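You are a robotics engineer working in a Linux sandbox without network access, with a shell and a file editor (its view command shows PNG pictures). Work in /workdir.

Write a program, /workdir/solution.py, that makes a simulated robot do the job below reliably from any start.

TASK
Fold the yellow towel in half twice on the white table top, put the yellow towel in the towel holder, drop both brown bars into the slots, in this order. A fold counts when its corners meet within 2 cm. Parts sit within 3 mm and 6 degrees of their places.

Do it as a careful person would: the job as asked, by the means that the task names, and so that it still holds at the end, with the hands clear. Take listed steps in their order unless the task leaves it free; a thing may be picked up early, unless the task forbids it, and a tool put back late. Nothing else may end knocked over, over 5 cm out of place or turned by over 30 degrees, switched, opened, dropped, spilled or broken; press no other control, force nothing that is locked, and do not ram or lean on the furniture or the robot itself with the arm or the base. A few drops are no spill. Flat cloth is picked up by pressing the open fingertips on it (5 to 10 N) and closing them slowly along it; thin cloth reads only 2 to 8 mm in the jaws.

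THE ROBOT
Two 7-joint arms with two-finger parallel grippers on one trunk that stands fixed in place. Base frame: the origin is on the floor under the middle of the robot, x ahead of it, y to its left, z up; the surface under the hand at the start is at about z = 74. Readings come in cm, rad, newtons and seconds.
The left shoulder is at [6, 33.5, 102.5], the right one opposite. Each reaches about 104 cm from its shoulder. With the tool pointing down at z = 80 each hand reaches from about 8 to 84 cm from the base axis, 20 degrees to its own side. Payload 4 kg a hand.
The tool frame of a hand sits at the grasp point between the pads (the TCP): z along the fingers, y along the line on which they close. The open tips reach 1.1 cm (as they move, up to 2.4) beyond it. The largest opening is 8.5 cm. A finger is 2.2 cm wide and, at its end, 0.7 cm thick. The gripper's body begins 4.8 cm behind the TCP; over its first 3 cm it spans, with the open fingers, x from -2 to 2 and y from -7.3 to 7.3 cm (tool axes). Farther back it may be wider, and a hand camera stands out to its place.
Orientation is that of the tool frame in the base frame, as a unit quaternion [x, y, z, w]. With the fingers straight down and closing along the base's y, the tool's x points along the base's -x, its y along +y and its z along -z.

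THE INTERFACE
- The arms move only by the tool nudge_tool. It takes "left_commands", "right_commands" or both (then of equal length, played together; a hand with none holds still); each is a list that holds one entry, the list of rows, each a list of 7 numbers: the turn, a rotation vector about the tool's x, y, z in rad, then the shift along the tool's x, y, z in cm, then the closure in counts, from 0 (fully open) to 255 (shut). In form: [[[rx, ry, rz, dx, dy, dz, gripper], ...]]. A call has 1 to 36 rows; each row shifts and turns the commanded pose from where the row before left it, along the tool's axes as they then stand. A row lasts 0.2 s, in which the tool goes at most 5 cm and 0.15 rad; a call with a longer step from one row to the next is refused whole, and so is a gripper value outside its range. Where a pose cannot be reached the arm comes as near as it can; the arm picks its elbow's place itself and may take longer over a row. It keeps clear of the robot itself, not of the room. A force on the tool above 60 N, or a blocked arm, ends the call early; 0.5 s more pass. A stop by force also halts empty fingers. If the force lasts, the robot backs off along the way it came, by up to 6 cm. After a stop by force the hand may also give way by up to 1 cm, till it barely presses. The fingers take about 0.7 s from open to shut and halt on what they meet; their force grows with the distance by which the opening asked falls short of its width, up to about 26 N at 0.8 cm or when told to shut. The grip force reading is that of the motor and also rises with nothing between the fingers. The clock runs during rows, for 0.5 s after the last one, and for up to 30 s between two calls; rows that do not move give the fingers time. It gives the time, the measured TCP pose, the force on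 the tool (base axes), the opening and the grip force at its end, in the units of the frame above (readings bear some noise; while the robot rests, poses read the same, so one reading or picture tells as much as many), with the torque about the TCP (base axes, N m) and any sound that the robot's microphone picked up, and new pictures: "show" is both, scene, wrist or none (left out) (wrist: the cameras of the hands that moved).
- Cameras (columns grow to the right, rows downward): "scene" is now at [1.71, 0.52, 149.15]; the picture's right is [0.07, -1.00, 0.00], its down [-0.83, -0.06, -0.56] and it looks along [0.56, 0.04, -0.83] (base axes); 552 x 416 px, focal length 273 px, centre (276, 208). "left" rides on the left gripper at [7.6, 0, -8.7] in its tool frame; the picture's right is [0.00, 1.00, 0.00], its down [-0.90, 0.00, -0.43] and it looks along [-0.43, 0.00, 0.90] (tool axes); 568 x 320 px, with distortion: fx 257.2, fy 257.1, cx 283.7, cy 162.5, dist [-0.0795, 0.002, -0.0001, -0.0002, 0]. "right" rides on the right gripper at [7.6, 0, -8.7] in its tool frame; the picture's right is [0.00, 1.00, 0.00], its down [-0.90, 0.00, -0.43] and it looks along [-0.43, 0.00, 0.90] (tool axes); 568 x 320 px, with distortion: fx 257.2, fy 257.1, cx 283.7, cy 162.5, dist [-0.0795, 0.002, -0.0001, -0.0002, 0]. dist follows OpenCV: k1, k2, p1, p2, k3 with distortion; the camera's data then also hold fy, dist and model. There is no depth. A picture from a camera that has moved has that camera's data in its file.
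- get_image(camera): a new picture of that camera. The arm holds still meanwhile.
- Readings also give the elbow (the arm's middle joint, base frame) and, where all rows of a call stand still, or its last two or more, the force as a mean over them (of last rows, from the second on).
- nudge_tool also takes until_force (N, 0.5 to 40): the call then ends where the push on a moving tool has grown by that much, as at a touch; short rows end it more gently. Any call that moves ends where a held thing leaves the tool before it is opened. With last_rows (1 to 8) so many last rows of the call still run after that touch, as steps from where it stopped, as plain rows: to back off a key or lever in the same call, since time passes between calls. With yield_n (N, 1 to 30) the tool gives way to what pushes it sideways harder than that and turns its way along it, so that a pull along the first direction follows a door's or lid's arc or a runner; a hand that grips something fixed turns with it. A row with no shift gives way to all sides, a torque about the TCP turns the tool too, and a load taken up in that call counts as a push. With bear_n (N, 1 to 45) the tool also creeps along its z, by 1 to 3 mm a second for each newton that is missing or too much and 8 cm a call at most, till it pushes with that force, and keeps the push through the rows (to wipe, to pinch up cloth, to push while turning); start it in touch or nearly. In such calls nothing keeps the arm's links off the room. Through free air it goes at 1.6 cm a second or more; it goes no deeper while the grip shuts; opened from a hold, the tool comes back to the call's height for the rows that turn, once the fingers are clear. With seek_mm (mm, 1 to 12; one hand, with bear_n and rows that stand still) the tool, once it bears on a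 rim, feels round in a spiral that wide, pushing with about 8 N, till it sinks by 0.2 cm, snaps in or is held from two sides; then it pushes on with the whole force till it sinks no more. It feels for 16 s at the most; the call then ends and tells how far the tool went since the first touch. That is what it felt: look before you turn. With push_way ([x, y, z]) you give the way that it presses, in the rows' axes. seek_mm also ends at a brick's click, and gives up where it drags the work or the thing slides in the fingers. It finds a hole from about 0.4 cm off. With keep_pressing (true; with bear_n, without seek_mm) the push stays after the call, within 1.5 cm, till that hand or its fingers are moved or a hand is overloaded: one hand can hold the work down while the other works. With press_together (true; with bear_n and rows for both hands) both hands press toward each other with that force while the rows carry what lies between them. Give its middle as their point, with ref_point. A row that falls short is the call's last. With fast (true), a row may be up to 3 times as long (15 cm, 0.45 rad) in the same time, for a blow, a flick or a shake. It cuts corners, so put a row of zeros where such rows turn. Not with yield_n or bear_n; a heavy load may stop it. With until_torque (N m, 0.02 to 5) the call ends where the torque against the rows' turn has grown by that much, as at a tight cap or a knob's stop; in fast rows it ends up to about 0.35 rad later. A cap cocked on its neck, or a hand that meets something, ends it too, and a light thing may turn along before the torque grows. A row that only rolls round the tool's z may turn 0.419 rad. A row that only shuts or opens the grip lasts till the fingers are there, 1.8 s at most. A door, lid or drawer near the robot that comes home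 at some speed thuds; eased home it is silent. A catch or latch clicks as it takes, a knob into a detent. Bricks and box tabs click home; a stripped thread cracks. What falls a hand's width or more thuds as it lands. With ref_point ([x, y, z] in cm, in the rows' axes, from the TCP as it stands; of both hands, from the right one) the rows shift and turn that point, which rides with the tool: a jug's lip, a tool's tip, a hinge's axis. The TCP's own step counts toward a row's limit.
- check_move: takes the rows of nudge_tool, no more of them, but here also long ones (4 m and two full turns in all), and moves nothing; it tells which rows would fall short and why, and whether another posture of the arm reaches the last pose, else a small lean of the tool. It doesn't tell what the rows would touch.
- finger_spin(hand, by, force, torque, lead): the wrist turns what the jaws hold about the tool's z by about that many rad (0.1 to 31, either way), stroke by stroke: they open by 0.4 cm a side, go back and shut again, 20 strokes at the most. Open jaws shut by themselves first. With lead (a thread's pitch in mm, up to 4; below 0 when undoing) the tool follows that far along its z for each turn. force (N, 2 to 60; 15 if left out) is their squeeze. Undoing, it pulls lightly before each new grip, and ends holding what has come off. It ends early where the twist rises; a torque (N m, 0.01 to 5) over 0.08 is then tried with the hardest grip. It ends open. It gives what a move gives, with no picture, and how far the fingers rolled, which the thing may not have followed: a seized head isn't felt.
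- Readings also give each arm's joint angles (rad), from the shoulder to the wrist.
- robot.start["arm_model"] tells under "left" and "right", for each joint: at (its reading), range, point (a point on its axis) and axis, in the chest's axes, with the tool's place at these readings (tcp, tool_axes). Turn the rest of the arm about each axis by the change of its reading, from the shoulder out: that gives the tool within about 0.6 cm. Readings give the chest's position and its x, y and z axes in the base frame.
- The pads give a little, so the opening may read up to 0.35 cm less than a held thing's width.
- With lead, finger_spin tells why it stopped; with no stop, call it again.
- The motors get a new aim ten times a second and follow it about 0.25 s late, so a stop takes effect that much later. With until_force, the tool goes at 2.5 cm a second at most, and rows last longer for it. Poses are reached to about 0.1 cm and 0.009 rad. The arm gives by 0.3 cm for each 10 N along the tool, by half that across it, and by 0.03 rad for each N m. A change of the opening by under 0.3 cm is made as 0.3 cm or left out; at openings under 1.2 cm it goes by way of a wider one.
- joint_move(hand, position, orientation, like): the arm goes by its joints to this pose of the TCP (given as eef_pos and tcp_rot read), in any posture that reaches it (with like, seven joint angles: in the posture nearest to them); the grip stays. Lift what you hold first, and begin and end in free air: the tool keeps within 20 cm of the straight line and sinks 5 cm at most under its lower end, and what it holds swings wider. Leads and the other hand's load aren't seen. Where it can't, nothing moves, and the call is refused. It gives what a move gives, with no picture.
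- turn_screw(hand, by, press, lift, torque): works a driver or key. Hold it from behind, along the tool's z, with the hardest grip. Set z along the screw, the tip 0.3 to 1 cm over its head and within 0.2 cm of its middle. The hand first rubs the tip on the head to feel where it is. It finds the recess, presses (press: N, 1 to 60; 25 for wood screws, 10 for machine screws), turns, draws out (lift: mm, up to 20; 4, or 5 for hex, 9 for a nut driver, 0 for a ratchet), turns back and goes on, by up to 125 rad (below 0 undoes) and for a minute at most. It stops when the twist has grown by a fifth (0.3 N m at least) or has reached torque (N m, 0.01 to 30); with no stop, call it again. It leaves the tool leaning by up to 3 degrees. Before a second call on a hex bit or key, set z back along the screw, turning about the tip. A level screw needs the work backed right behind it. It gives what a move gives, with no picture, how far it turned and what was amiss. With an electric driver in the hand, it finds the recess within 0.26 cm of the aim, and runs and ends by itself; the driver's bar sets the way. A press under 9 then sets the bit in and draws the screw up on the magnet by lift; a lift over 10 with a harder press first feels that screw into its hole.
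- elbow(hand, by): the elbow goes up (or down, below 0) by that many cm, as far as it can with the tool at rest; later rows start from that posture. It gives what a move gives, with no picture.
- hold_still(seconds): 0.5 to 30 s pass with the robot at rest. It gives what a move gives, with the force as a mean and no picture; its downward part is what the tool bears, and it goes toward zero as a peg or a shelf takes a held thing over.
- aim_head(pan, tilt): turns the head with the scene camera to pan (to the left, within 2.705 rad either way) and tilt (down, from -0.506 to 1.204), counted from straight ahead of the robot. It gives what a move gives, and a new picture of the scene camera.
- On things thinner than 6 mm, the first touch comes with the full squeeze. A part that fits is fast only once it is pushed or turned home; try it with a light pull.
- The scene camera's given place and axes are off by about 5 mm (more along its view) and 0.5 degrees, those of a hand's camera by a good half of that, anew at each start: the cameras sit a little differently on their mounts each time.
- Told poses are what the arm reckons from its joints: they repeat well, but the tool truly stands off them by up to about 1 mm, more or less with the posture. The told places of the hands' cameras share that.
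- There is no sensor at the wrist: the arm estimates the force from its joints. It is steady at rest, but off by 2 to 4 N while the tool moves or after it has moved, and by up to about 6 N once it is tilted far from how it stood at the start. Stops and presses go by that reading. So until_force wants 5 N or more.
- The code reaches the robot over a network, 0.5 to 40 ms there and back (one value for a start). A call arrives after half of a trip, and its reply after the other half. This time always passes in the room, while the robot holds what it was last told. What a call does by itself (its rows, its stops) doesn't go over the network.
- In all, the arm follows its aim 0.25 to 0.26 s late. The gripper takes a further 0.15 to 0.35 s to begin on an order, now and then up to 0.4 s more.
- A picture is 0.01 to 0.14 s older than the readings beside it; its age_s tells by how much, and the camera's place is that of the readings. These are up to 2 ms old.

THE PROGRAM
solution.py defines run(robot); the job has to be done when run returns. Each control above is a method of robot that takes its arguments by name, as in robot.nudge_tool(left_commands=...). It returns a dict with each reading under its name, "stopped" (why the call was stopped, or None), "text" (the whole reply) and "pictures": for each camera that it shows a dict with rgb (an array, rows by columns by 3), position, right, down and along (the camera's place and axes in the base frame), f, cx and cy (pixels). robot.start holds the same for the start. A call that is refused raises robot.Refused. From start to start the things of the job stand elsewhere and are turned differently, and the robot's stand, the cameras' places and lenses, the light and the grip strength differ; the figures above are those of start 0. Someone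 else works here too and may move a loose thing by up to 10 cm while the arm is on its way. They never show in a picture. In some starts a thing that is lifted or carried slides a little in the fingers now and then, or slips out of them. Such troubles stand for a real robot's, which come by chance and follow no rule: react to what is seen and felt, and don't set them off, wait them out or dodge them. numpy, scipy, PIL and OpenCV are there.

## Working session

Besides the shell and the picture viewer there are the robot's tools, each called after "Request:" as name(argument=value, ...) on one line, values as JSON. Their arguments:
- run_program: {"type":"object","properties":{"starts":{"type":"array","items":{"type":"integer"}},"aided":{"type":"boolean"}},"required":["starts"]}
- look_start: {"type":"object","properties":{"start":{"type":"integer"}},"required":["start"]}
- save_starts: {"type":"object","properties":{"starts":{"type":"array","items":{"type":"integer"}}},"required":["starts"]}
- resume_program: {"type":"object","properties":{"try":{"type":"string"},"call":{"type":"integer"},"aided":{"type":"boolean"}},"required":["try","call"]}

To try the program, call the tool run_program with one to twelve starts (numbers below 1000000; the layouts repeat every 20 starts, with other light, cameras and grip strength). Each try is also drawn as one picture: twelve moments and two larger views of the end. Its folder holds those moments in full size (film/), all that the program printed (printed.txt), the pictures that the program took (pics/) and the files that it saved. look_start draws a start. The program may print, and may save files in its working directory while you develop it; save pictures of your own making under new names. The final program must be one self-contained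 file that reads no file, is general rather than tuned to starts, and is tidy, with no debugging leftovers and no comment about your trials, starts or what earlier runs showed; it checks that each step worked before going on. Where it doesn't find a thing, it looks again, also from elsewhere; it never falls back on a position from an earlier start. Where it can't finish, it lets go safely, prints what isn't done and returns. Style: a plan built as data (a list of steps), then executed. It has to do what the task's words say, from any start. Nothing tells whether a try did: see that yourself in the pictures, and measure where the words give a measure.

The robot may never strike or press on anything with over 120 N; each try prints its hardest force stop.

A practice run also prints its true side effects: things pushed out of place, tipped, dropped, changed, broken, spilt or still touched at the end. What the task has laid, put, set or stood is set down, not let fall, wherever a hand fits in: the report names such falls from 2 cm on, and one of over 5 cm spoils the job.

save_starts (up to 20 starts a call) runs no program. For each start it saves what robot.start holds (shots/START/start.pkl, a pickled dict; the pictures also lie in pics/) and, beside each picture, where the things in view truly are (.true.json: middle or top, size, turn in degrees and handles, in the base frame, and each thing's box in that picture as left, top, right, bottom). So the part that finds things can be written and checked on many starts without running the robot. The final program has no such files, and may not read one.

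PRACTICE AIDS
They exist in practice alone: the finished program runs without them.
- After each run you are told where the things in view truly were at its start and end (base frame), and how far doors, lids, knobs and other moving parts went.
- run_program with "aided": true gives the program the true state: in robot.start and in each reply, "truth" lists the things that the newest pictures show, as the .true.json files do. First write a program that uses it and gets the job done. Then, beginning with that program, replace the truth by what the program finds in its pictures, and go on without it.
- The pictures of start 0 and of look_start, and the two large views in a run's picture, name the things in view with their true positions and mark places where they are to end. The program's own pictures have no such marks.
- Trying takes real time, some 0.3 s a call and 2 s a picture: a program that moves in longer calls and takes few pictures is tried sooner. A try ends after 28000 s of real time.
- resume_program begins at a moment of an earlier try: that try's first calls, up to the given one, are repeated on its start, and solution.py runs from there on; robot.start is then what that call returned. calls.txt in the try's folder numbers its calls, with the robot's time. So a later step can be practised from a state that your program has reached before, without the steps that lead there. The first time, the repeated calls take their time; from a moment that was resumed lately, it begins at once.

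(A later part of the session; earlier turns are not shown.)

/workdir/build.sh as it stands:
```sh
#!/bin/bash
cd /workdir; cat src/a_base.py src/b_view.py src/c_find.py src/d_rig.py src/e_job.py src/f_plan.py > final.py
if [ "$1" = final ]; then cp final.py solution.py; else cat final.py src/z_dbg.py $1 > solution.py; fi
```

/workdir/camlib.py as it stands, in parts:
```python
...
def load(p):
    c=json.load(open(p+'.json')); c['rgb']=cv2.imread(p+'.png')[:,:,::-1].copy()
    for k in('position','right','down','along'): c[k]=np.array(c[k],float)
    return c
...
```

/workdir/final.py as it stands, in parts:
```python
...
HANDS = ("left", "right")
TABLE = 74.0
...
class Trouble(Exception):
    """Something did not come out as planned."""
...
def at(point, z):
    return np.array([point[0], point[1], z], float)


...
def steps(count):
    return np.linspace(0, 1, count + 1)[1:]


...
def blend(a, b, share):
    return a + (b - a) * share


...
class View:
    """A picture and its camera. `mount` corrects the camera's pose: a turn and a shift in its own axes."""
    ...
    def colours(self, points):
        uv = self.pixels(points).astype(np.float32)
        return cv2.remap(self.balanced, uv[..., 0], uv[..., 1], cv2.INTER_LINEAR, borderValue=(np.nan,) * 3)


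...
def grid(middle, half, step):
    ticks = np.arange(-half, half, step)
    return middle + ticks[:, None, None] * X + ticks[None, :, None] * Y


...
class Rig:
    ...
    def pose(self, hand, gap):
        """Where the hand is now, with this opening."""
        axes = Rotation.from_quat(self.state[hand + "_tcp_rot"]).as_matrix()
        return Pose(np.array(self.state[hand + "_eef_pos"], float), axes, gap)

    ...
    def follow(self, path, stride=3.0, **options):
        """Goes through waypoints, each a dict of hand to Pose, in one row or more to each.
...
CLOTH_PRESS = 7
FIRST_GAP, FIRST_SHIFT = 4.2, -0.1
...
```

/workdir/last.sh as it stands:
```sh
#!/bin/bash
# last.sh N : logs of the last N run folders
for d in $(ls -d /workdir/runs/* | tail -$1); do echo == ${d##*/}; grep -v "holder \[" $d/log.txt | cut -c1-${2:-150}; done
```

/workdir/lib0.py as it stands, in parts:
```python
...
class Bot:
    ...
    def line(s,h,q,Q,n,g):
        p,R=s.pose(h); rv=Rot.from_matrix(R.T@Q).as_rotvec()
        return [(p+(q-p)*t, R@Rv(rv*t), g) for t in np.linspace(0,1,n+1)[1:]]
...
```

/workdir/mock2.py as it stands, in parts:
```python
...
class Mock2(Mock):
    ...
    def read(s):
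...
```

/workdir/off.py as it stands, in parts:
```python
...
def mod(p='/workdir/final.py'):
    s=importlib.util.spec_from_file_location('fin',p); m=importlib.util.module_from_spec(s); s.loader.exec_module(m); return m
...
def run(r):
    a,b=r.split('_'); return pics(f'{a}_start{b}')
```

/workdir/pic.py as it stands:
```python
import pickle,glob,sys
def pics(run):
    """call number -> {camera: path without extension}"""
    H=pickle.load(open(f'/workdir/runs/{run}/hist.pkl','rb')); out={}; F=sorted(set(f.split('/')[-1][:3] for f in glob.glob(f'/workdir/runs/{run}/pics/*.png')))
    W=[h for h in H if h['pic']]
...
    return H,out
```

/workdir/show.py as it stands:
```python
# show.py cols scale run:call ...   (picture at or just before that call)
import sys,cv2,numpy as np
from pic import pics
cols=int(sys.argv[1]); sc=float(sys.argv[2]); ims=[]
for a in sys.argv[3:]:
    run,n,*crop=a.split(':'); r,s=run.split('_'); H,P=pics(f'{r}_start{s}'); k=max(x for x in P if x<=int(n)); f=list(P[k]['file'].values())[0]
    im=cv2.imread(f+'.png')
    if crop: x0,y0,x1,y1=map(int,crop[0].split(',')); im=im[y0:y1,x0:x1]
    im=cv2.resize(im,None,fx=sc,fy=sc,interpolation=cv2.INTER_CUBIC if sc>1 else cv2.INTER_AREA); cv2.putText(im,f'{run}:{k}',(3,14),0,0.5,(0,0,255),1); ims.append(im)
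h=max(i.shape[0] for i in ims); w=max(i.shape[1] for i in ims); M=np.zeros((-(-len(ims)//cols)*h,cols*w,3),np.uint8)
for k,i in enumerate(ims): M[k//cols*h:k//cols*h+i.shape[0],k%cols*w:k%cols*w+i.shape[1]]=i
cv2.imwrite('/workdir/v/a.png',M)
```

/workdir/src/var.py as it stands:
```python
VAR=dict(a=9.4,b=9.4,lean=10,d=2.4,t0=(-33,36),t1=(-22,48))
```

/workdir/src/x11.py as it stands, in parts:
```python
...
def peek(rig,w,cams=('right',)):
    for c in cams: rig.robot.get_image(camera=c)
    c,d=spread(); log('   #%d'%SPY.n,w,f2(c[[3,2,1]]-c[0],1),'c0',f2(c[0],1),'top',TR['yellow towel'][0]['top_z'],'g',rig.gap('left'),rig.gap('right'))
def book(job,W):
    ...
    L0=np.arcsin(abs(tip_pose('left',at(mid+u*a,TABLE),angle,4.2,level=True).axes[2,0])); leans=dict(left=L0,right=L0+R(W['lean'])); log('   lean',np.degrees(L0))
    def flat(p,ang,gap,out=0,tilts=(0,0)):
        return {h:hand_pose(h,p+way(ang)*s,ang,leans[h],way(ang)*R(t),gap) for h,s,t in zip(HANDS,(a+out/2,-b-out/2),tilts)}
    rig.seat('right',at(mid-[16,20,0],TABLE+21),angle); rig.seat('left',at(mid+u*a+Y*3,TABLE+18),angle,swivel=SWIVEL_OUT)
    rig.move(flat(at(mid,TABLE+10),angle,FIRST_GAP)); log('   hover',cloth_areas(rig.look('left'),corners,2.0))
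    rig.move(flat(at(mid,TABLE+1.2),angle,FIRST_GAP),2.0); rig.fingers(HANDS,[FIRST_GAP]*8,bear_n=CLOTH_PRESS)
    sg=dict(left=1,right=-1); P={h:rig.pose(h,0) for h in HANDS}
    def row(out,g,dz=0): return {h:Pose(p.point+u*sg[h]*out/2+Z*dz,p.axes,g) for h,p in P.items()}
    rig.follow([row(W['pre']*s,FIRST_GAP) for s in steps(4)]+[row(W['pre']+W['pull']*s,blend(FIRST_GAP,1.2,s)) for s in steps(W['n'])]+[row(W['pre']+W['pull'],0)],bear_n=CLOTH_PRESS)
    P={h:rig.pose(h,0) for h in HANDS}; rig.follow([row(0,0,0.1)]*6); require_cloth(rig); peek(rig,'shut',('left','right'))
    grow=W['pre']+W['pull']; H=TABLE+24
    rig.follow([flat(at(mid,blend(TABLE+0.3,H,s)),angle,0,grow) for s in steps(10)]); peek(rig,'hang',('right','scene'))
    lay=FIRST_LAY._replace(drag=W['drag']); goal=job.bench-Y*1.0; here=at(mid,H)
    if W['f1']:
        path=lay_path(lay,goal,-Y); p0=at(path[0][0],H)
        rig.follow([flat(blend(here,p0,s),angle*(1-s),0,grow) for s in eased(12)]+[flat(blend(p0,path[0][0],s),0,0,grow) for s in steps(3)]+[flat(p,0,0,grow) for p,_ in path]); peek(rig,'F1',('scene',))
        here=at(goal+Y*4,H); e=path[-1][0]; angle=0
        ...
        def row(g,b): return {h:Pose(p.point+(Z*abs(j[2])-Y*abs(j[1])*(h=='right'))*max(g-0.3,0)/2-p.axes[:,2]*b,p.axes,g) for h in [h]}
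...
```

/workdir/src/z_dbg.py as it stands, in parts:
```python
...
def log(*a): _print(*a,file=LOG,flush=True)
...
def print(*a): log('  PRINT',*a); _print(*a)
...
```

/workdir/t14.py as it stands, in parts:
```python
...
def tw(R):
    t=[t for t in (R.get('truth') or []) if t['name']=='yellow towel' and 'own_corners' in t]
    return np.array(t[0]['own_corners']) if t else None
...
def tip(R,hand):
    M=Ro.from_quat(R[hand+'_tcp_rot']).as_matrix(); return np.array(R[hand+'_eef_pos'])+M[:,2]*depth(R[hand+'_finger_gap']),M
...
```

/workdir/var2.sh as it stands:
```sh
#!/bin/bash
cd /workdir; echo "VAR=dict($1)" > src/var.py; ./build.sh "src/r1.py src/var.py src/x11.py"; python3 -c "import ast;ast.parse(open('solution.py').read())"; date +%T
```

Request:
resume_program(try="029_start24", call=23, aided=true)

```text
start 24: the program ran to its end; ended at 148 s after 50 calls; force stops 0; side effects: none; picture: runs/051_start24/film.png
truly, at the start (base frame, cm): yellow towel middle [45.0, -6.5, 74.1], its own corners [[59.6, 14.3, 74.1], [30.4, 14.3, 74.1], [30.4, -27.1, 74.1], [59.7, -27.4, 74.1]], 99% lying open; white table top top [58.5, -26.5, 74.0], turned 90.0 degrees; towel holder top [44.0, 30.5, 74.8], turned 90.0 degrees; holder bar middle [41.3, -28.9, 75.0], turned 180.0 degrees; holder bar middle [40.6, -39.2, 75.0], turned 151.0 degrees; towel holder middle [44.0, 30.5, 77.0], turned -90.0 degrees; teal mailer left inner wall middle [38.5, -48.8, 74.1], turned to 0.0 degrees (shut 90.0, open 0.0); teal mailer left wall top middle [38.5, -51.7, 74.1], turned to 0.0 degrees (shut 90.0, open 0.0); teal mailer left back ear middle [46.4, -55.4, 74.1], turned to 0.0 degrees (shut 90.0, open 0.0); teal mailer left outer wall middle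 [38.5, -54.7, 74.1], turned to -0.0 degrees (shut 90.0, open 0.0)
truly, at the end (base frame, cm): yellow towel middle [48.7, -0.8, 74.5], its own corners [[39.3, 6.9, 74.2], [40.5, 8.6, 74.2], [40.1, 7.1, 74.1], [40.7, 8.4, 74.5]], 26% lying open; white table top top [58.5, -26.5, 74.0], turned 90.0 degrees; towel holder top [44.0, 30.5, 74.8], turned 90.0 degrees; holder bar middle [41.3, -28.9, 75.0], turned 180.0 degrees; holder bar middle [40.6, -39.2, 75.0], turned 151.0 degrees; teal mailer right front ear middle [30.6, -76.6, 74.1], turned to -0.0 degrees (shut 90.0, open 0.0); teal mailer front wall middle [30.5, -66.0, 74.1], turned to 0.0 degrees (shut 90.0, open 0.0); towel holder middle [44.0, 30.5, 77.0], turned -90.0 degrees; teal mailer right outer wall middle [38.5, -77.2, 74.1], turned to -0.0 degrees (shut 90.0, open 0.0); teal mailer right wall top middle [38.5, -80.2, 74.1], turned to 0.0 degrees (shut 90.0, open 0.0); teal mailer left front ear middle [30.6, -55.4, 74.1], turned to -0.0 degrees (shut 90.0, open 0.0); teal mailer right inner wall middle [38.5, -83.2, 74.1], turned to 0.0 degrees (shut 90.0, open 0.0); teal mailer middle [38.5, -66.0, 74.1], turned -90.0 degrees
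truly, parts that move: teal mailer left inner wall turns from 90 (shut) to 0 (open) degrees: 0 at the start, 0 to 0 on the way, 0 at the end; teal mailer left wall top turns from 90 (shut) to 0 (open) degrees: 0 at the start, 0 to 0 on the way, 0 at the end; teal mailer left back ear turns from 90 (shut) to 0 (open) degrees: 0 at the start, 0 to 0 on the way, 0 at the end; teal mailer left outer wall turns from 90 (shut) to 0 (open) degrees: -0 at the start, -0 to -0 on the way, -0 at the end; teal mailer left front ear turns from 90 (shut) to 0 (open) degrees: -0 at the start, -0 to -0 on the way, -0 at the end; teal mailer left lid wing turns from 90 (shut) to 0 (open) degrees: 0 at the start, 0 to 0 on the way, 0 at the end; teal mailer front wall turns from 90 (shut) to 0 (open) degrees: 0 at the start, 0 to 0 on the way, 0 at the end; teal mailer back wall turns from 90 (shut) to 0 (open) degrees: -0 at the start, -0 to -0 on the way, -0 at the end
```

```bash
cd /workdir && ./last.sh 2 150 | grep -v "lean 0\|hover\|#4 \|029_"; python3 show.py 4 0.7 050_24:18 050_24:28 050_24:32 050_24:45 051_24:18 051_24:28 051_24:32 051_24:45
```

```text
== 050_start24
VAR {'a': 7.5, 'b': 11.25}
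   #15 shut [[-0.7,-38.4,0.0],[-30.0,-37.6,0.0],[-29.9,0.3,0.0]] c0 [60.4,12.5,74.1] top 76.0 g 0.24 0.35
   #18 hang [[0.5,-1.5,0.1],[-27.5,-2.2,0.5],[-27.7,-2.1,0.2]] c0 [58.1,-4.5,77.8] top 99.1 g 0.24 0.19
   #21 F1 [[-0.1,-0.6,-0.1],[-29.5,-1.0,-0.1],[-29.6,-0.3,0.0]] c0 [64.8,9.9,74.2] top 76.2 g 0.24 0.19
   #24 hang [[0.9,-1.6,0.1],[-26.4,-2.7,0.1],[-26.6,-2.4,-0.1]] c0 [69.9,7.6,78.2] top 99.5 g 0.24 0.19
   #28 book [[0.3,0.1,-0.2],[-2.3,1.4,0.6],[-2.8,2.3,0.8]] c0 [44.3,5.8,78.3] top 99.1 g 0.24 0.19
   #32 end [[1.9,1.6,0.3],[-1.9,-0.6,-0.3],[-2.6,-0.4,-0.1]] c0 [43.4,9.7,74.4] top 78.2 g 0.24 0.19
   #35 right off [[1.9,1.6,0.3],[-1.9,-0.6,-0.3],[-2.6,-0.4,-0.1]] c0 [43.4,9.7,74.4] top 78.1 g 0.24 1.89
   #37 left down [[1.3,0.6,0.5],[-1.8,-0.4,-0.3],[-2.6,-0.3,-0.1]] c0 [43.5,9.5,74.4] top 76.9 g 0.24 1.89
 #45 towel sides [15.8,21.3,14.2,20.6] mid-err [0.1,0.3] own [[1.1,0.7,0.4],[-1.9,-0.4,-0.4],[-2.6,-0.3,-0.2]] F1 1.4 0.7 M 3.9 top 76.4
== 051_start24
VAR {'a': 9.4, 'b': 9.4, 'lean': 10, 'd': 2.4, 't0': (-33, 36), 't1': (-22, 48)}
   #15 shut [[-1.0,-38.4,0.0],[-30.5,-36.6,0.0],[-29.9,0.2,0.0]] c0 [60.2,12.5,74.1] top 76.5 g 0.19 0.27
   #18 hang [[-1.1,-1.0,-0.3],[-29.9,-0.6,1.8],[-29.8,-0.6,0.7]] c0 [59.3,-5.6,78.1] top 99.7 g 0.19 0.24
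   #21 F1 [[-1.0,-0.3,-0.2],[-30.4,-1.9,-0.2],[-29.8,0.0,-0.2]] c0 [65.0,9.7,74.3] top 76.7 g 0.19 0.24
   #24 hang [[-0.7,-1.4,-0.2],[-30.1,-0.6,0.7],[-29.8,-0.3,-0.2]] c0 [72.7,6.1,78.9] top 99.6 g 0.19 0.24
   #28 book [[1.7,1.4,-1.2],[-1.2,-0.4,0.9],[0.7,-0.1,-0.4]] c0 [41.3,4.1,79.8] top 99.5 g 0.19 0.24
   #32 end [[1.4,1.4,0.3],[0.7,0.2,-0.1],[1.2,1.6,0.0]] c0 [39.4,7.4,74.2] top 79.5 g 0.19 0.24
   #35 right off [[1.4,1.4,0.3],[0.8,0.2,-0.1],[1.2,1.7,0.0]] c0 [39.3,6.9,74.2] top 79.5 g 0.19 1.92
   #37 left down [[1.4,1.5,0.3],[0.8,0.2,-0.1],[1.2,1.7,0.0]] c0 [39.3,6.9,74.2] top 76.9 g 0.19 1.92
 #45 towel sides [15.2,20.5,14.1,21.4] mid-err [0.3,0.3] own [[1.4,1.5,0.3],[0.8,0.2,-0.1],[1.2,1.7,0.0]] F1 2.1 1.6 M 2.1 top 76.9
```

View /workdir/v/a.png

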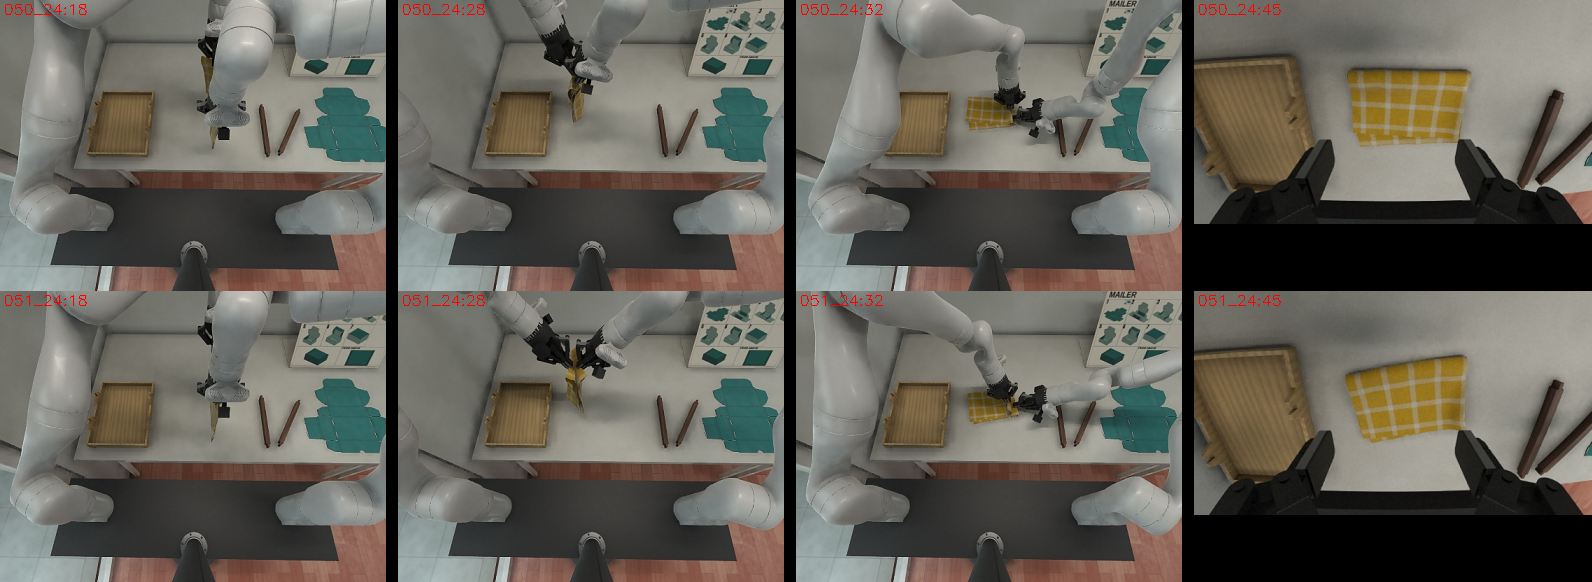

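```bash
cd /workdir && cat off.py; cat > t23.py <<'E'
import sys,cv2,numpy as np,re
from off import mod,run
from t14 import tw
S=mod(); ims=[]
for a in sys.argv[1:]:
    name,n=a.split(':'); H,P=run(name); n=int(n)
    r,s=name.split('_'); mt=re.search(r'mount (\[.*?\]) (\[.*?\])',open(f'runs/029_start{s}/log.txt').read()); m=np.r_[np.radians(eval(mt[1])),eval(mt[2])]
    k=max(x for x in P if x<=n); v=S.View(P[k],m); c=tw(H[k-1]['r']); mid=c.mean(0); mid[2]=74.2
    im=v.colours(S.grid(mid,24,0.08))[::-1,::-1]; im=np.uint8(np.clip(np.nan_to_num(im)*200,0,255))[60:-60,:,::-1].copy()
    cv2.line(im,(299,0),(299,480),(255,0,0),1); cv2.putText(im,a,(3,14),0,0.5,(0,0,255),1); ims.append(im)
cv2.imwrite('v/a.png',np.hstack(ims))
E
grep -n "towel" runs/029_start2[4590]/log.txt | grep -v "put\|fold" | cut -c1-140 | head -12
```

```text
import sys,numpy as np,cv2,json,importlib.util
from pic import pics
from camlib import load
def mod(p='/workdir/final.py'):
    s=importlib.util.spec_from_file_location('fin',p); m=importlib.util.module_from_spec(s); s.loader.exec_module(m); return m
def truth(h,name): return [t for t in h['r'].get('truth',[]) if t['name']==name and 'centre' in t]
def run(r):
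    a,b=r.split('_'); return pics(f'{a}_start{b}')
runs/029_start20/log.txt:7: #24 towel sides [28.4,41.7,29.9,41.4] mid-err [-0.0,0.1] own [[0.1,-41.7,0.0],[-29.2,-41.4,0.0],[-29.2,0.0,0.0]]
runs/029_start20/log.txt:10: #44 towel sides [20.3,29.6,20.5,29.7] mid-err [0.1,0.0] own [[0.6,0.0,-0.1],[0.7,-29.5,-0.1],[0.2,-29.9,0.1]] F
runs/029_start20/log.txt:12: #48 towel sides [20.2,29.5,20.4,29.7] mid-err [0.0,0.0] own [[0.6,0.0,-0.1],[0.7,-29.5,-0.1],[0.2,-29.9,0.1]] F
runs/029_start20/log.txt:15: #68 towel sides [20.5,14.9,21.5,15.0] mid-err [0.0,-0.1] own [[0.4,-0.2,-0.3],[0.6,-0.3,-0.6],[0.2,-0.8,-0.7]] 
runs/029_start20/log.txt:17: #72 towel sides [20.6,14.9,21.5,15.1] mid-err [0.0,-0.1] own [[0.4,-0.2,-0.3],[0.6,-0.3,-0.6],[0.2,-0.8,-0.7]] 
runs/029_start24/log.txt:7: #24 towel sides [28.4,41.6,30.2,41.6] mid-err [-0.0,-0.0] own [[0.1,-41.7,0.0],[-29.2,-41.4,0.0],[-29.2,0.0,0.0]
runs/029_start24/log.txt:10: #44 towel sides [20.5,29.7,20.7,29.4] mid-err [-0.0,-0.2] own [[0.4,-0.6,-0.2],[1.1,-30.2,-0.2],[0.0,-30.0,-0.2
runs/029_start24/log.txt:12: #48 towel sides [20.4,29.7,20.7,29.5] mid-err [-0.0,-0.2] own [[0.4,-0.6,-0.2],[1.1,-30.2,-0.2],[0.0,-30.0,-0.2
runs/029_start24/log.txt:15: #68 towel sides [30.5,14.1,19.3,22.0] mid-err [0.8,0.7] own [[21.4,1.3,-0.2],[9.9,-3.8,-0.2],[0.4,-0.1,-0.2]] F
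runs/029_start24/log.txt:16: #72 towel sides [30.1,14.5,19.5,21.1] mid-err [0.7,0.5] own [[21.4,1.3,-0.2],[9.9,-3.8,-0.2],[0.4,-0.1,-0.2]] F
runs/029_start24/log.txt:18: #76 towel sides [30.1,14.3,19.4,21.3] mid-err [0.8,0.6] own [[21.4,1.3,-0.2],[9.9,-3.8,-0.2],[0.4,-0.1,-0.2]] F
runs/029_start24/log.txt:19: #80 towel sides [30.3,14.5,19.4,21.4] mid-err [0.7,0.6] own [[21.4,1.3,-0.2],[9.9,-3.8,-0.2],[0.4,-0.1,-0.2]] F
```

```bash
cd /workdir && cat pic.py; sed -i "s/S.View(P\[k\],m)/S.View(dict(load(list(P[k]['file'].values())[0])),m)/; s/^from t14 import tw/from t14 import tw\nfrom camlib import load/" t23.py; python3 t23.py 029_24:24 029_30:24 029_25:24
```

```text
import pickle,glob,sys
def pics(run):
    """call number -> {camera: path without extension}"""
    H=pickle.load(open(f'/workdir/runs/{run}/hist.pkl','rb')); out={}; F=sorted(set(f.split('/')[-1][:3] for f in glob.glob(f'/workdir/runs/{run}/pics/*.png')))
    W=[h for h in H if h['pic']]
    off=1 if "020"<run[:3] and not glob.glob(f"/workdir/runs/{run}/pics/000_scene.png") else 0
    for h,f in zip(W,F[1-off:]): h['file']={c:f'/workdir/runs/{run}/pics/{f}_{c}' for c in h['pic']}; out[h['n']]=h
    return H,out
```

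View /workdir/v/a.png

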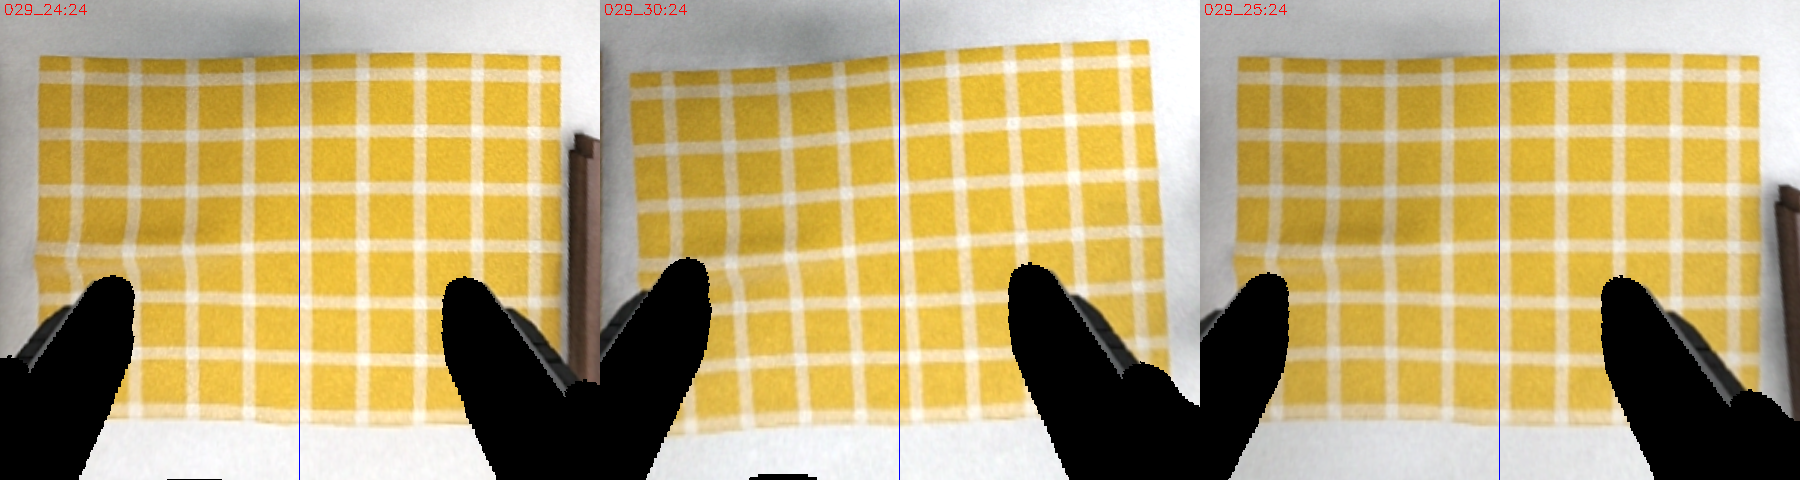

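```bash
cd /workdir && cat > t24.py <<'E'
import sys,pickle,glob,numpy as np
from t14 import tw,tip
from scipy.spatial.transform import Rotation as Rot
def f(v,n=1): return '['+' '.join('%.*f'%(n,x) for x in v)+']'
for d in sorted(glob.glob('runs/*_start*')):
    if not sys.argv[1]<=d[5:8]<=sys.argv[2]: continue
    try: H=pickle.load(open(d+'/hist.pkl','rb'))
    except Exception: continue
    for i,h in enumerate(H):
        k=h['kw']
        if not(k.get('bear_n') and 'left_commands' in k and 'right_commands' in k): continue
        g=[r[6] for r in k['left_commands'][0]]
        if not(g[-1]>250 and g[0]<250): continue
        c=[tw(x['r']) for x in H[:i] if x['pic'] and tw(x['r']) is not None][-1]
        if np.linalg.norm(c[0]-c[3])<38: continue
        E=[tw(x['r']) for x in H[i:] if x['pic'] and tw(x['r']) is not None]
        R0,R=H[i-1]['r'],H[i+1]['r']; p,_=tip(R0,'right'); q,_=tip(R0,'left'); u=(q-p)*[1,1,0]; u/=np.linalg.norm(u); n=np.cross([0,0,1],u)
        p1,q1=tip(R,'right')[0],tip(R,'left')[0]
        laid=([e for e in E[1:] if e[:,2].max()<76.5]+[E[0]])[0]; take=abs((c-p)@n)-abs((E[0]-p)@n)
        a=laid[0]-laid[1]; a[2]=0; a/=np.linalg.norm(a); b=np.cross([0,0,1],a)
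        ln=[np.degrees(np.arcsin(-Rot.from_quat(R0[x+'_tcp_rot']).as_matrix()[:,2]@-u)) for x in('left','right')]
        print(d[5:].replace('start',''),'g%.1f n%d'%(R0['left_finger_gap'],len(g)),'lean',f(ln,0),'lat',f([(q-(c[0]+c[3])/2)@n,(p-(c[1]+c[2])/2)@n],2),'sp',f([(q-c.mean(0))@u,(p-c.mean(0))@u]),'sh',f([(q1-q)@n,(p1-p)@n],2),'g%.2f/%.2f'%(R['left_finger_gap'],R['right_finger_gap']),'take',f(take[[0,3,1,2]]),'len',f([(laid[3]-laid[0])@b,(laid[2]-laid[1])@b]),'skew',f([(laid[3]-laid[0])@a,(laid[2]-laid[1])@a]))
        break
E
python3 t24.py 020 051
```

```text
020_0 g3.5 n6 lean [10 0] lat [-0.09 -0.03] sp [13.4 -13.1] sh [0.12 -0.02] g0.24/0.29 take [1.4 1.5 1.6 1.7] len [-0.8 -0.6] skew [-0.1 0.2]
020_1 g3.4 n6 lean [0 -0] lat [1.07 -2.20] sp [13.1 -13.1] sh [-0.10 0.16] g0.28/0.25 take [1.7 1.4 1.5 3.3] len [1.7 -5.7] skew [-5.8 -4.6]
020_10 g4.3 n6 lean [0 0] lat [0.05 0.01] sp [13.1 -13.3] sh [0.01 0.02] g0.24/0.24 take [1.7 1.7 1.6 1.8] len [-0.7 -0.5] skew [0.1 0.4]
020_14 g4.7 n6 lean [3 -0] lat [-0.43 -0.40] sp [13.1 -13.2] sh [0.05 0.08] g0.32/0.29 take [2.0 1.8 2.0 2.5] len [-0.3 -0.6] skew [0.1 0.3]
020_15 g4.7 n6 lean [0 0] lat [0.35 0.27] sp [13.3 -13.1] sh [-0.10 0.19] g0.30/0.23 take [1.7 1.8 2.4 3.6] len [-0.3 0.3] skew [0.5 0.8]
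020_19 g4.6 n6 lean [2 -0] lat [-0.34 -0.39] sp [13.4 -12.9] sh [-0.02 0.09] g0.25/0.25 take [2.0 1.7 1.6 1.7] len [-0.5 -1.1] skew [-0.3 0.1]
020_2 g3.4 n6 lean [0 0] lat [-0.65 -0.68] sp [13.1 -13.1] sh [-0.03 0.00] g0.40/0.19 take [1.7 1.4 1.6 3.5] len [-3.2 -2.4] skew [-0.2 -0.0]
020_3 g4.0 n6 lean [6 -0] lat [-0.23 -0.15] sp [13.5 -12.9] sh [0.03 0.06] g0.28/0.28 take [1.9 1.6 1.6 1.7] len [-0.5 -0.9] skew [-0.3 0.1]
020_5 g4.0 n6 lean [0 0] lat [0.42 -1.22] sp [13.1 -13.1] sh [-0.14 -0.03] g0.25/0.25 take [1.6 1.8 1.4 1.9] len [-0.4 -4.4] skew [-2.6 -1.9]
020_6 g4.0 n6 lean [0 0] lat [0.06 -3.28] sp [13.0 -13.3] sh [-0.05 0.14] g0.28/0.28 take [2.1 1.6 1.5 1.8] len [-0.8 -7.8] skew [-4.8 -3.5]
020_7 g4.3 n6 lean [10 0] lat [-0.25 -0.09] sp [13.5 -12.9] sh [0.01 0.10] g0.23/0.23 take [1.8 1.6 1.6 1.8] len [-0.7 -0.4] skew [0.1 0.3]
029_20 g4.3 n6 lean [10 0] lat [-0.10 0.09] sp [13.4 -13.0] sh [-0.02 -0.02] g0.44/0.29 take [2.0 1.4 1.5 1.9] len [-0.6 -0.5] skew [-0.0 0.4]
029_21 g4.2 n6 lean [-0 0] lat [-0.14 -0.18] sp [13.0 -13.1] sh [-0.00 0.12] g0.28/0.28 take [1.8 1.6 1.6 1.7] len [-0.3 -0.5] skew [-0.1 0.4]
029_22 g4.3 n6 lean [0 -0] lat [-0.09 -0.04] sp [12.8 -13.4] sh [-0.09 0.01] g0.45/0.35 take [1.7 1.7 1.6 1.9] len [-0.2 -0.6] skew [-0.1 0.4]
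029_23 g4.2 n6 lean [5 0] lat [-0.15 -0.07] sp [13.2 -13.1] sh [-0.09 0.03] g0.27/0.27 take [2.0 1.6 1.5 1.7] len [-0.6 -0.5] skew [-0.1 0.3]
029_24 g4.2 n6 lean [0 0] lat [-0.04 -0.08] sp [13.1 -13.1] sh [-0.03 0.06] g0.27/0.27 take [1.8 1.7 1.7 2.7] len [-0.4 -1.1] skew [-0.6 -0.2]
029_25 g4.3 n6 lean [0 0] lat [-0.08 -0.01] sp [13.1 -13.1] sh [0.06 0.07] g0.33/0.33 take [1.7 1.7 1.6 2.5] len [-0.3 -0.7] skew [-0.4 -0.0]
029_26 g4.2 n6 lean [0 0] lat [-0.17 -0.16] sp [13.1 -13.2] sh [0.00 0.03] g0.24/0.27 take [1.8 1.7 1.6 1.7] len [-0.4 -0.6] skew [-0.1 0.4]
029_27 g4.2 n6 lean [9 0] lat [-0.14 -0.07] sp [13.2 -13.3] sh [-0.11 0.09] g0.37/0.30 take [2.1 1.4 1.5 1.8] len [-0.7 -0.6] skew [0.0 0.2]
029_28 g4.2 n6 lean [0 0] lat [-0.10 -0.17] sp [13.2 -13.0] sh [0.07 0.06] g0.33/0.29 take [1.7 1.7 1.6 1.7] len [-0.4 -0.8] skew [-0.3 0.2]
029_29 g4.2 n6 lean [0 0] lat [-0.29 -0.09] sp [13.2 -13.1] sh [0.10 0.07] g0.28/0.28 take [1.9 1.7 1.6 2.5] len [-0.3 -1.2] skew [-0.5 -0.2]
029_30 g4.2 n6 lean [1 0] lat [-0.21 -0.11] sp [13.1 -13.1] sh [0.08 0.05] g0.28/0.28 take [1.8 1.6 1.6 1.7] len [-0.3 -0.5] skew [-0.0 0.5]
029_31 g4.2 n6 lean [1 0] lat [0.14 0.05] sp [13.0 -13.3] sh [-0.05 -0.01] g0.28/0.28 take [1.6 1.8 1.5 1.8] len [-0.4 -0.4] skew [-0.1 0.3]
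031_24 g4.2 n15 lean [0 0] lat [-0.06 -0.06] sp [13.0 -13.1] sh [-0.10 0.03] g0.27/0.27 take [1.8 1.7 1.6 1.9] len [-0.4 -1.2] skew [-0.3 0.1]
032_29 g4.2 n15 lean [0 -0] lat [-0.30 -0.14] sp [13.2 -13.0] sh [0.01 0.04] g0.28/0.28 take [2.1 1.5 1.5 2.0] len [-0.1 -0.9] skew [-0.4 -0.1]
033_24 g4.2 n15 lean [0 0] lat [-0.16 -0.05] sp [13.2 -13.1] sh [-0.03 0.00] g0.27/0.27 take [1.8 1.6 1.6 1.9] len [-0.2 -1.1] skew [-0.5 -0.1]
034_24 g4.2 n15 lean [0 0] lat [-0.23 -0.10] sp [13.2 -13.1] sh [-0.04 0.09] g0.27/0.24 take [1.9 1.6 1.5 2.0] len [-0.4 -1.2] skew [-0.3 0.2]
040_24 g4.2 n6 lean [0 0] lat [18.79 18.87] sp [13.1 -13.2] sh [-0.03 0.06] g0.27/0.27 take [2.0 1.3 1.7 1.5] len [-38.4 -38.2] skew [0.2 -0.0]
049_24 g4.2 n13 lean [0 15] lat [-0.15 -0.15] sp [5.5 -9.2] sh [-0.01 0.05] g0.19/0.19 take [1.9 1.5 1.7 2.0] len [-38.3 -37.7] skew [-0.8 -0.2]
050_24 g4.2 n13 lean [0 15] lat [-0.14 -0.15] sp [7.5 -11.1] sh [0.00 0.02] g0.24/0.35 take [1.8 1.5 1.5 2.0] len [-38.4 -37.9] skew [-0.3 0.3]
051_24 g4.2 n13 lean [0 10] lat [-0.13 -0.13] sp [9.4 -9.3] sh [-0.03 0.02] g0.19/0.27 take [1.8 1.5 1.6 3.0] len [-38.4 -36.8] skew [-0.7 -0.4]
```

```bash
cd /workdir && python3 - <<'E'
s=open('src/x11.py').read()
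s=s.replace("""    rig.follow([row(W['pre']*s,FIRST_GAP) for s in steps(4)]""","""    if W.get('film'):
        peek(rig,'press')
        for g0,g1 in ((4.2,3.7),(3.7,3.0),(3.0,2.2),(2.2,1.3),(1.3,0)):
            rig.follow([row(0,blend(g0,g1,s)) for s in (0.6,1,1)],bear_n=CLOTH_PRESS); peek(rig,'g')
        P={h:rig.pose(h,0) for h in HANDS}; rig.follow([row(0,0,0.1)]*6); peek(rig,'shut')
        for z in (2,6): rig.follow([flat(at(mid,TABLE+z),angle,0)],1.0); peek(rig,'up')
        raise Trouble('done')
    rig.follow([row(W['pre']*s,FIRST_GAP) for s in steps(4)]""")
open('src/x11.py','w').write(s)
E
./var2.sh "a=9.4,b=9.4,lean=5,film=1"
```

```text
21:56:37
```

Request:
resume_program(try="029_start24", call=23, aided=true)

```text
start 24: the program ran to its end; ended at 89 s after 30 calls; force stops 0; side effects: yellow towel is still touched; picture: runs/052_start24/film.png
truly, at the start (base frame, cm): yellow towel middle [45.0, -6.5, 74.1], its own corners [[59.6, 14.3, 74.1], [30.4, 14.3, 74.1], [30.4, -27.1, 74.1], [59.7, -27.4, 74.1]], 99% lying open; white table top top [58.5, -26.5, 74.0], turned 90.0 degrees; towel holder top [44.0, 30.5, 74.8], turned 90.0 degrees; holder bar middle [41.3, -28.9, 75.0], turned 180.0 degrees; holder bar middle [40.6, -39.2, 75.0], turned 151.0 degrees; towel holder middle [44.0, 30.5, 77.0], turned -90.0 degrees; teal mailer left inner wall middle [38.5, -48.8, 74.1], turned to 0.0 degrees (shut 90.0, open 0.0); teal mailer left wall top middle [38.5, -51.7, 74.1], turned to 0.0 degrees (shut 90.0, open 0.0); teal mailer left back ear middle [46.4, -55.4, 74.1], turned to 0.0 degrees (shut 90.0, open 0.0); teal mailer left outer wall middle [38.5, -54.7, 74.1], turned to -0.0 degrees (shut 90.0, open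 0.0)
truly, at the end (base frame, cm): yellow towel middle [50.2, -25.5, 79.5], its own corners [[55.3, -13.4, 74.1], [43.9, -25.7, 74.5], [39.1, -37.0, 74.4], [61.0, -24.9, 74.1]], 22% lying open; white table top top [58.5, -26.5, 74.0], turned 90.0 degrees; towel holder top [44.0, 30.5, 74.8], turned 90.0 degrees; holder bar middle [41.3, -28.9, 75.0], turned 180.0 degrees; holder bar middle [40.6, -39.2, 75.0], turned 151.0 degrees; teal mailer left inner wall middle [38.5, -48.8, 74.1], turned to 0.0 degrees (shut 90.0, open 0.0); teal mailer left wall top middle [38.5, -51.7, 74.1], turned to 0.0 degrees (shut 90.0, open 0.0); teal mailer left back ear middle [46.4, -55.4, 74.1], turned to 0.0 degrees (shut 90.0, open 0.0); teal mailer left lid wing middle [54.6, -56.6, 74.1], turned to 0.0 degrees (shut 90.0, open 0.0); teal mailer left outer wall middle [38.5, -54.7, 74.1], turned to -0.0 degrees (shut 90.0, open 0.0); teal mailer left front ear middle [30.6, -55.4, 74.1], turned to -0.0 degrees (shut 90.0, open 0.0); teal mailer back wall middle [46.6, -66.0, 74.1], turned to -0.0 degrees (shut 90.0, open 0.0); teal mailer lid middle [54.5, -66.0, 74.1], turned to -0.0 degrees (shut 90.0, open 0.0); teal mailer middle [38.5, -66.0, 74.1], turned -90.0 degrees; teal mailer tuck flap middle [62.0, -66.0, 74.1], turned to -0.0 degrees (shut 90.0, open 0.0); teal mailer front wall middle [30.5, -66.0, 74.1], turned to 0.0 degrees (shut 90.0, open 0.0)
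truly, parts that move: teal mailer left inner wall turns from 90 (shut) to 0 (open) degrees: 0 at the start, 0 to 0 on the way, 0 at the end; teal mailer left wall top turns from 90 (shut) to 0 (open) degrees: 0 at the start, 0 to 0 on the way, 0 at the end; teal mailer left back ear turns from 90 (shut) to 0 (open) degrees: 0 at the start, 0 to 0 on the way, 0 at the end; teal mailer left outer wall turns from 90 (shut) to 0 (open) degrees: -0 at the start, -0 to -0 on the way, -0 at the end; teal mailer left front ear turns from 90 (shut) to 0 (open) degrees: -0 at the start, -0 to -0 on the way, -0 at the end; teal mailer left lid wing turns from 90 (shut) to 0 (open) degrees: 0 at the start, 0 to 0 on the way, 0 at the end; teal mailer front wall turns from 90 (shut) to 0 (open) degrees: 0 at the start, 0 to 0 on the way, 0 at the end; teal mailer back wall turns from 90 (shut) to 0 (open) degrees: -0 at the start, -0 to -0 on the way, -0 at the end
```

```bash
cd /workdir && ./last.sh 1 150 | grep -v "lean 0\|hover\|#4 \|029_"; python3 show.py 3 2 $(grep -o "#[0-9]* \(press\|g\|shut\|up\) " runs/052*/log.txt | grep -o "[0-9]*" | sed 's/.*/052_24:&:160,50,410,210/')
```

```text
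== 052_start24
VAR {'a': 9.4, 'b': 9.4, 'lean': 5, 'film': 1}
   #12 press [[0.1,-41.7,0.0],[-29.2,-41.4,0.0],[-29.2,0.0,0.0]] c0 [59.6,14.3,74.1] top 75.0 g 4.21 4.29
   #14 g [[-0.6,-41.1,0.0],[-30.0,-40.7,0.0],[-29.9,0.2,0.0]] c0 [60.2,13.9,74.1] top 75.0 g 3.65 3.65
   #16 g [[-0.4,-40.4,0.0],[-29.9,-40.1,0.0],[-30.0,0.0,0.0]] c0 [60.1,13.7,74.1] top 75.9 g 2.89 2.97
   #18 g [[-0.4,-39.6,0.0],[-29.9,-39.1,0.0],[-30.0,-0.1,0.0]] c0 [60.0,13.2,74.1] top 76.6 g 2.13 2.0
   #20 g [[-0.2,-38.5,0.0],[-29.8,-38.3,0.0],[-30.0,0.0,0.0]] c0 [60.0,12.7,74.1] top 77.0 g 1.11 1.24
   #22 g [[-0.4,-38.0,0.0],[-30.0,-37.6,0.0],[-30.0,0.1,0.0]] c0 [60.1,12.4,74.1] top 76.6 g 0.19 0.19
   #24 shut [[-0.4,-38.0,0.0],[-30.0,-37.6,0.0],[-30.0,0.1,0.0]] c0 [60.1,12.4,74.1] top 76.6 g 0.19 0.19
   #26 up [[-0.4,-37.9,0.0],[-29.9,-37.6,0.0],[-29.9,0.2,0.0]] c0 [60.0,12.4,74.1] top 78.1 g 0.19 0.19
   #28 up [[-0.7,-33.8,0.0],[-30.1,-33.4,0.0],[-29.9,0.5,0.0]] c0 [60.3,10.1,74.1] top 82.3 g 0.19 0.19
trouble done
end stopped (left hand): the arm was blocked; the commanded pose is now the measured one
```

View /workdir/v/a.png

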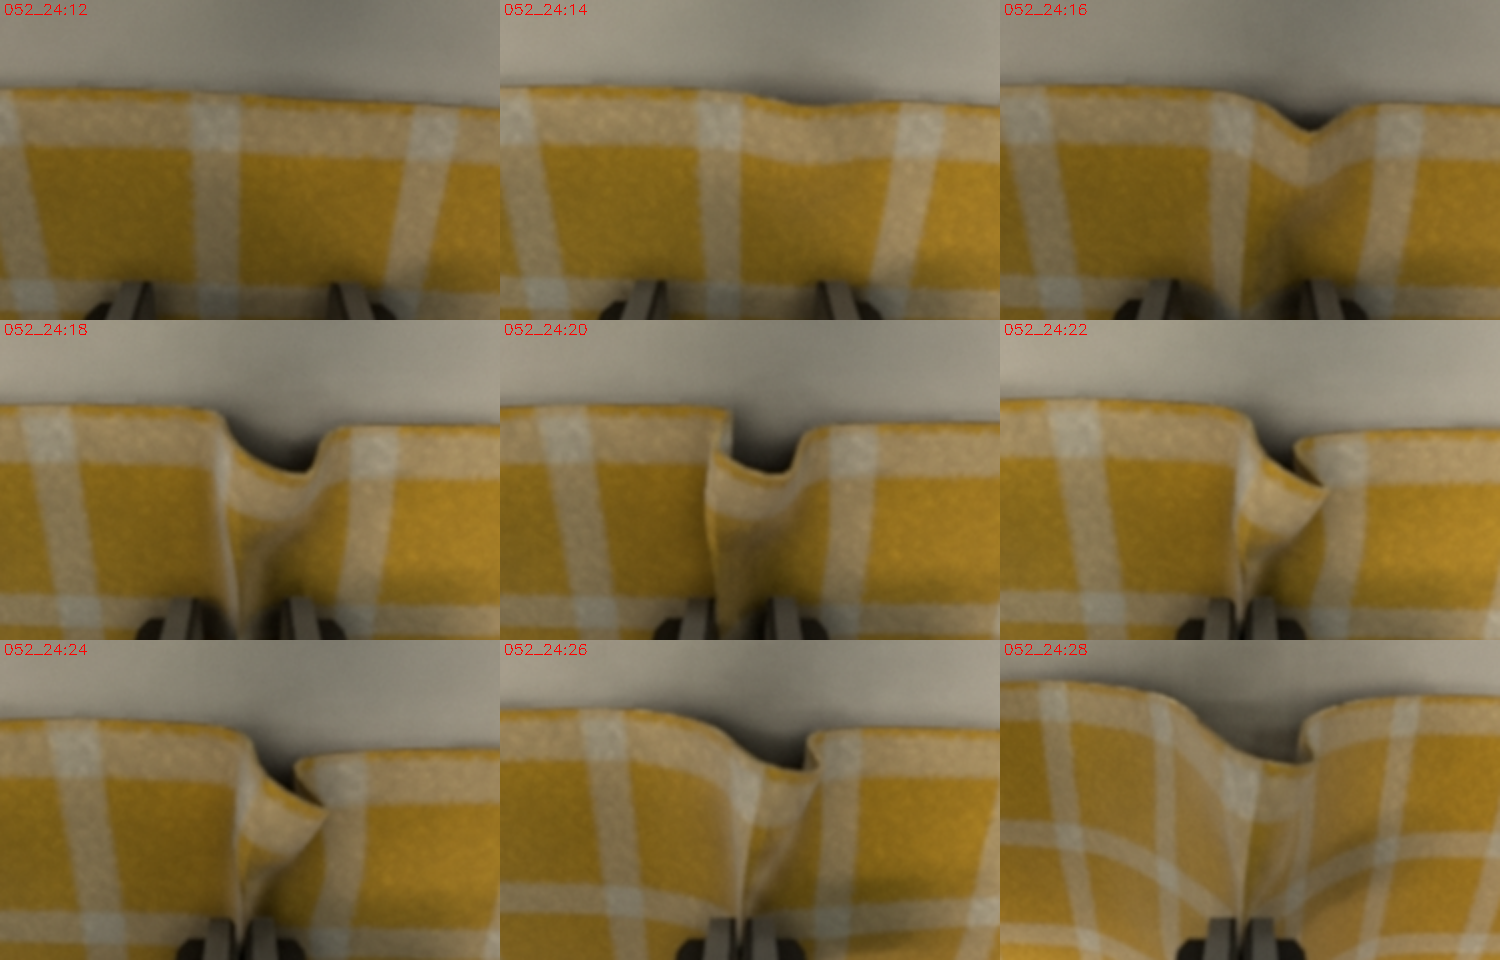

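```bash
cd /workdir && ./var2.sh "a=9.4,b=9.4,lean=0,d=2.4,t0=(-35,35),t1=(-18,52),pre=0,pull=0,n=18"
```

```text
21:59:04
```

Request:
resume_program(try="029_start24", call=23, aided=true)

```text
start 24: the program ran to its end; ended at 159 s after 50 calls; force stops 0; side effects: none; picture: runs/053_start24/film.png
truly, at the start (base frame, cm): yellow towel middle [45.0, -6.5, 74.1], its own corners [[59.6, 14.3, 74.1], [30.4, 14.3, 74.1], [30.4, -27.1, 74.1], [59.7, -27.4, 74.1]], 99% lying open; white table top top [58.5, -26.5, 74.0], turned 90.0 degrees; towel holder top [44.0, 30.5, 74.8], turned 90.0 degrees; holder bar middle [41.3, -28.9, 75.0], turned 180.0 degrees; holder bar middle [40.6, -39.2, 75.0], turned 151.0 degrees; towel holder middle [44.0, 30.5, 77.0], turned -90.0 degrees; teal mailer left inner wall middle [38.5, -48.8, 74.1], turned to 0.0 degrees (shut 90.0, open 0.0); teal mailer left wall top middle [38.5, -51.7, 74.1], turned to 0.0 degrees (shut 90.0, open 0.0); teal mailer left back ear middle [46.4, -55.4, 74.1], turned to 0.0 degrees (shut 90.0, open 0.0); teal mailer left outer wall middle [38.5, -54.7, 74.1], turned to -0.0 degrees (shut 90.0, open 0.0)
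truly, at the end (base frame, cm): yellow towel middle [49.4, -0.6, 74.5], its own corners [[41.0, 8.3, 74.3], [42.2, 9.1, 74.2], [41.9, 8.4, 74.1], [42.7, 9.7, 74.5]], 26% lying open; white table top top [58.5, -26.5, 74.0], turned 90.0 degrees; towel holder top [44.0, 30.5, 74.8], turned 90.0 degrees; holder bar middle [41.3, -28.9, 75.0], turned 180.0 degrees; holder bar middle [40.6, -39.2, 75.0], turned 151.0 degrees; teal mailer right front ear middle [30.6, -76.6, 74.1], turned to -0.0 degrees (shut 90.0, open 0.0); teal mailer front wall middle [30.5, -66.0, 74.1], turned to 0.0 degrees (shut 90.0, open 0.0); towel holder middle [44.0, 30.5, 77.0], turned -90.0 degrees; teal mailer right outer wall middle [38.5, -77.2, 74.1], turned to -0.0 degrees (shut 90.0, open 0.0); teal mailer right wall top middle [38.5, -80.2, 74.1], turned to 0.0 degrees (shut 90.0, open 0.0); teal mailer left front ear middle [30.6, -55.4, 74.1], turned to -0.0 degrees (shut 90.0, open 0.0); teal mailer right inner wall middle [38.5, -83.2, 74.1], turned to 0.0 degrees (shut 90.0, open 0.0); teal mailer middle [38.5, -66.0, 74.1], turned -90.0 degrees
truly, parts that move: teal mailer left inner wall turns from 90 (shut) to 0 (open) degrees: 0 at the start, 0 to 0 on the way, 0 at the end; teal mailer left wall top turns from 90 (shut) to 0 (open) degrees: 0 at the start, 0 to 0 on the way, 0 at the end; teal mailer left back ear turns from 90 (shut) to 0 (open) degrees: 0 at the start, 0 to 0 on the way, 0 at the end; teal mailer left outer wall turns from 90 (shut) to 0 (open) degrees: -0 at the start, -0 to -0 on the way, -0 at the end; teal mailer left front ear turns from 90 (shut) to 0 (open) degrees: -0 at the start, -0 to -0 on the way, -0 at the end; teal mailer left lid wing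 turns from 90 (shut) to 0 (open) degrees: 0 at the start, 0 to 0 on the way, 0 at the end; teal mailer front wall turns from 90 (shut) to 0 (open) degrees: 0 at the start, 0 to 0 on the way, 0 at the end; teal mailer back wall turns from 90 (shut) to 0 (open) degrees: -0 at the start, -0 to -0 on the way, -0 at the end
```

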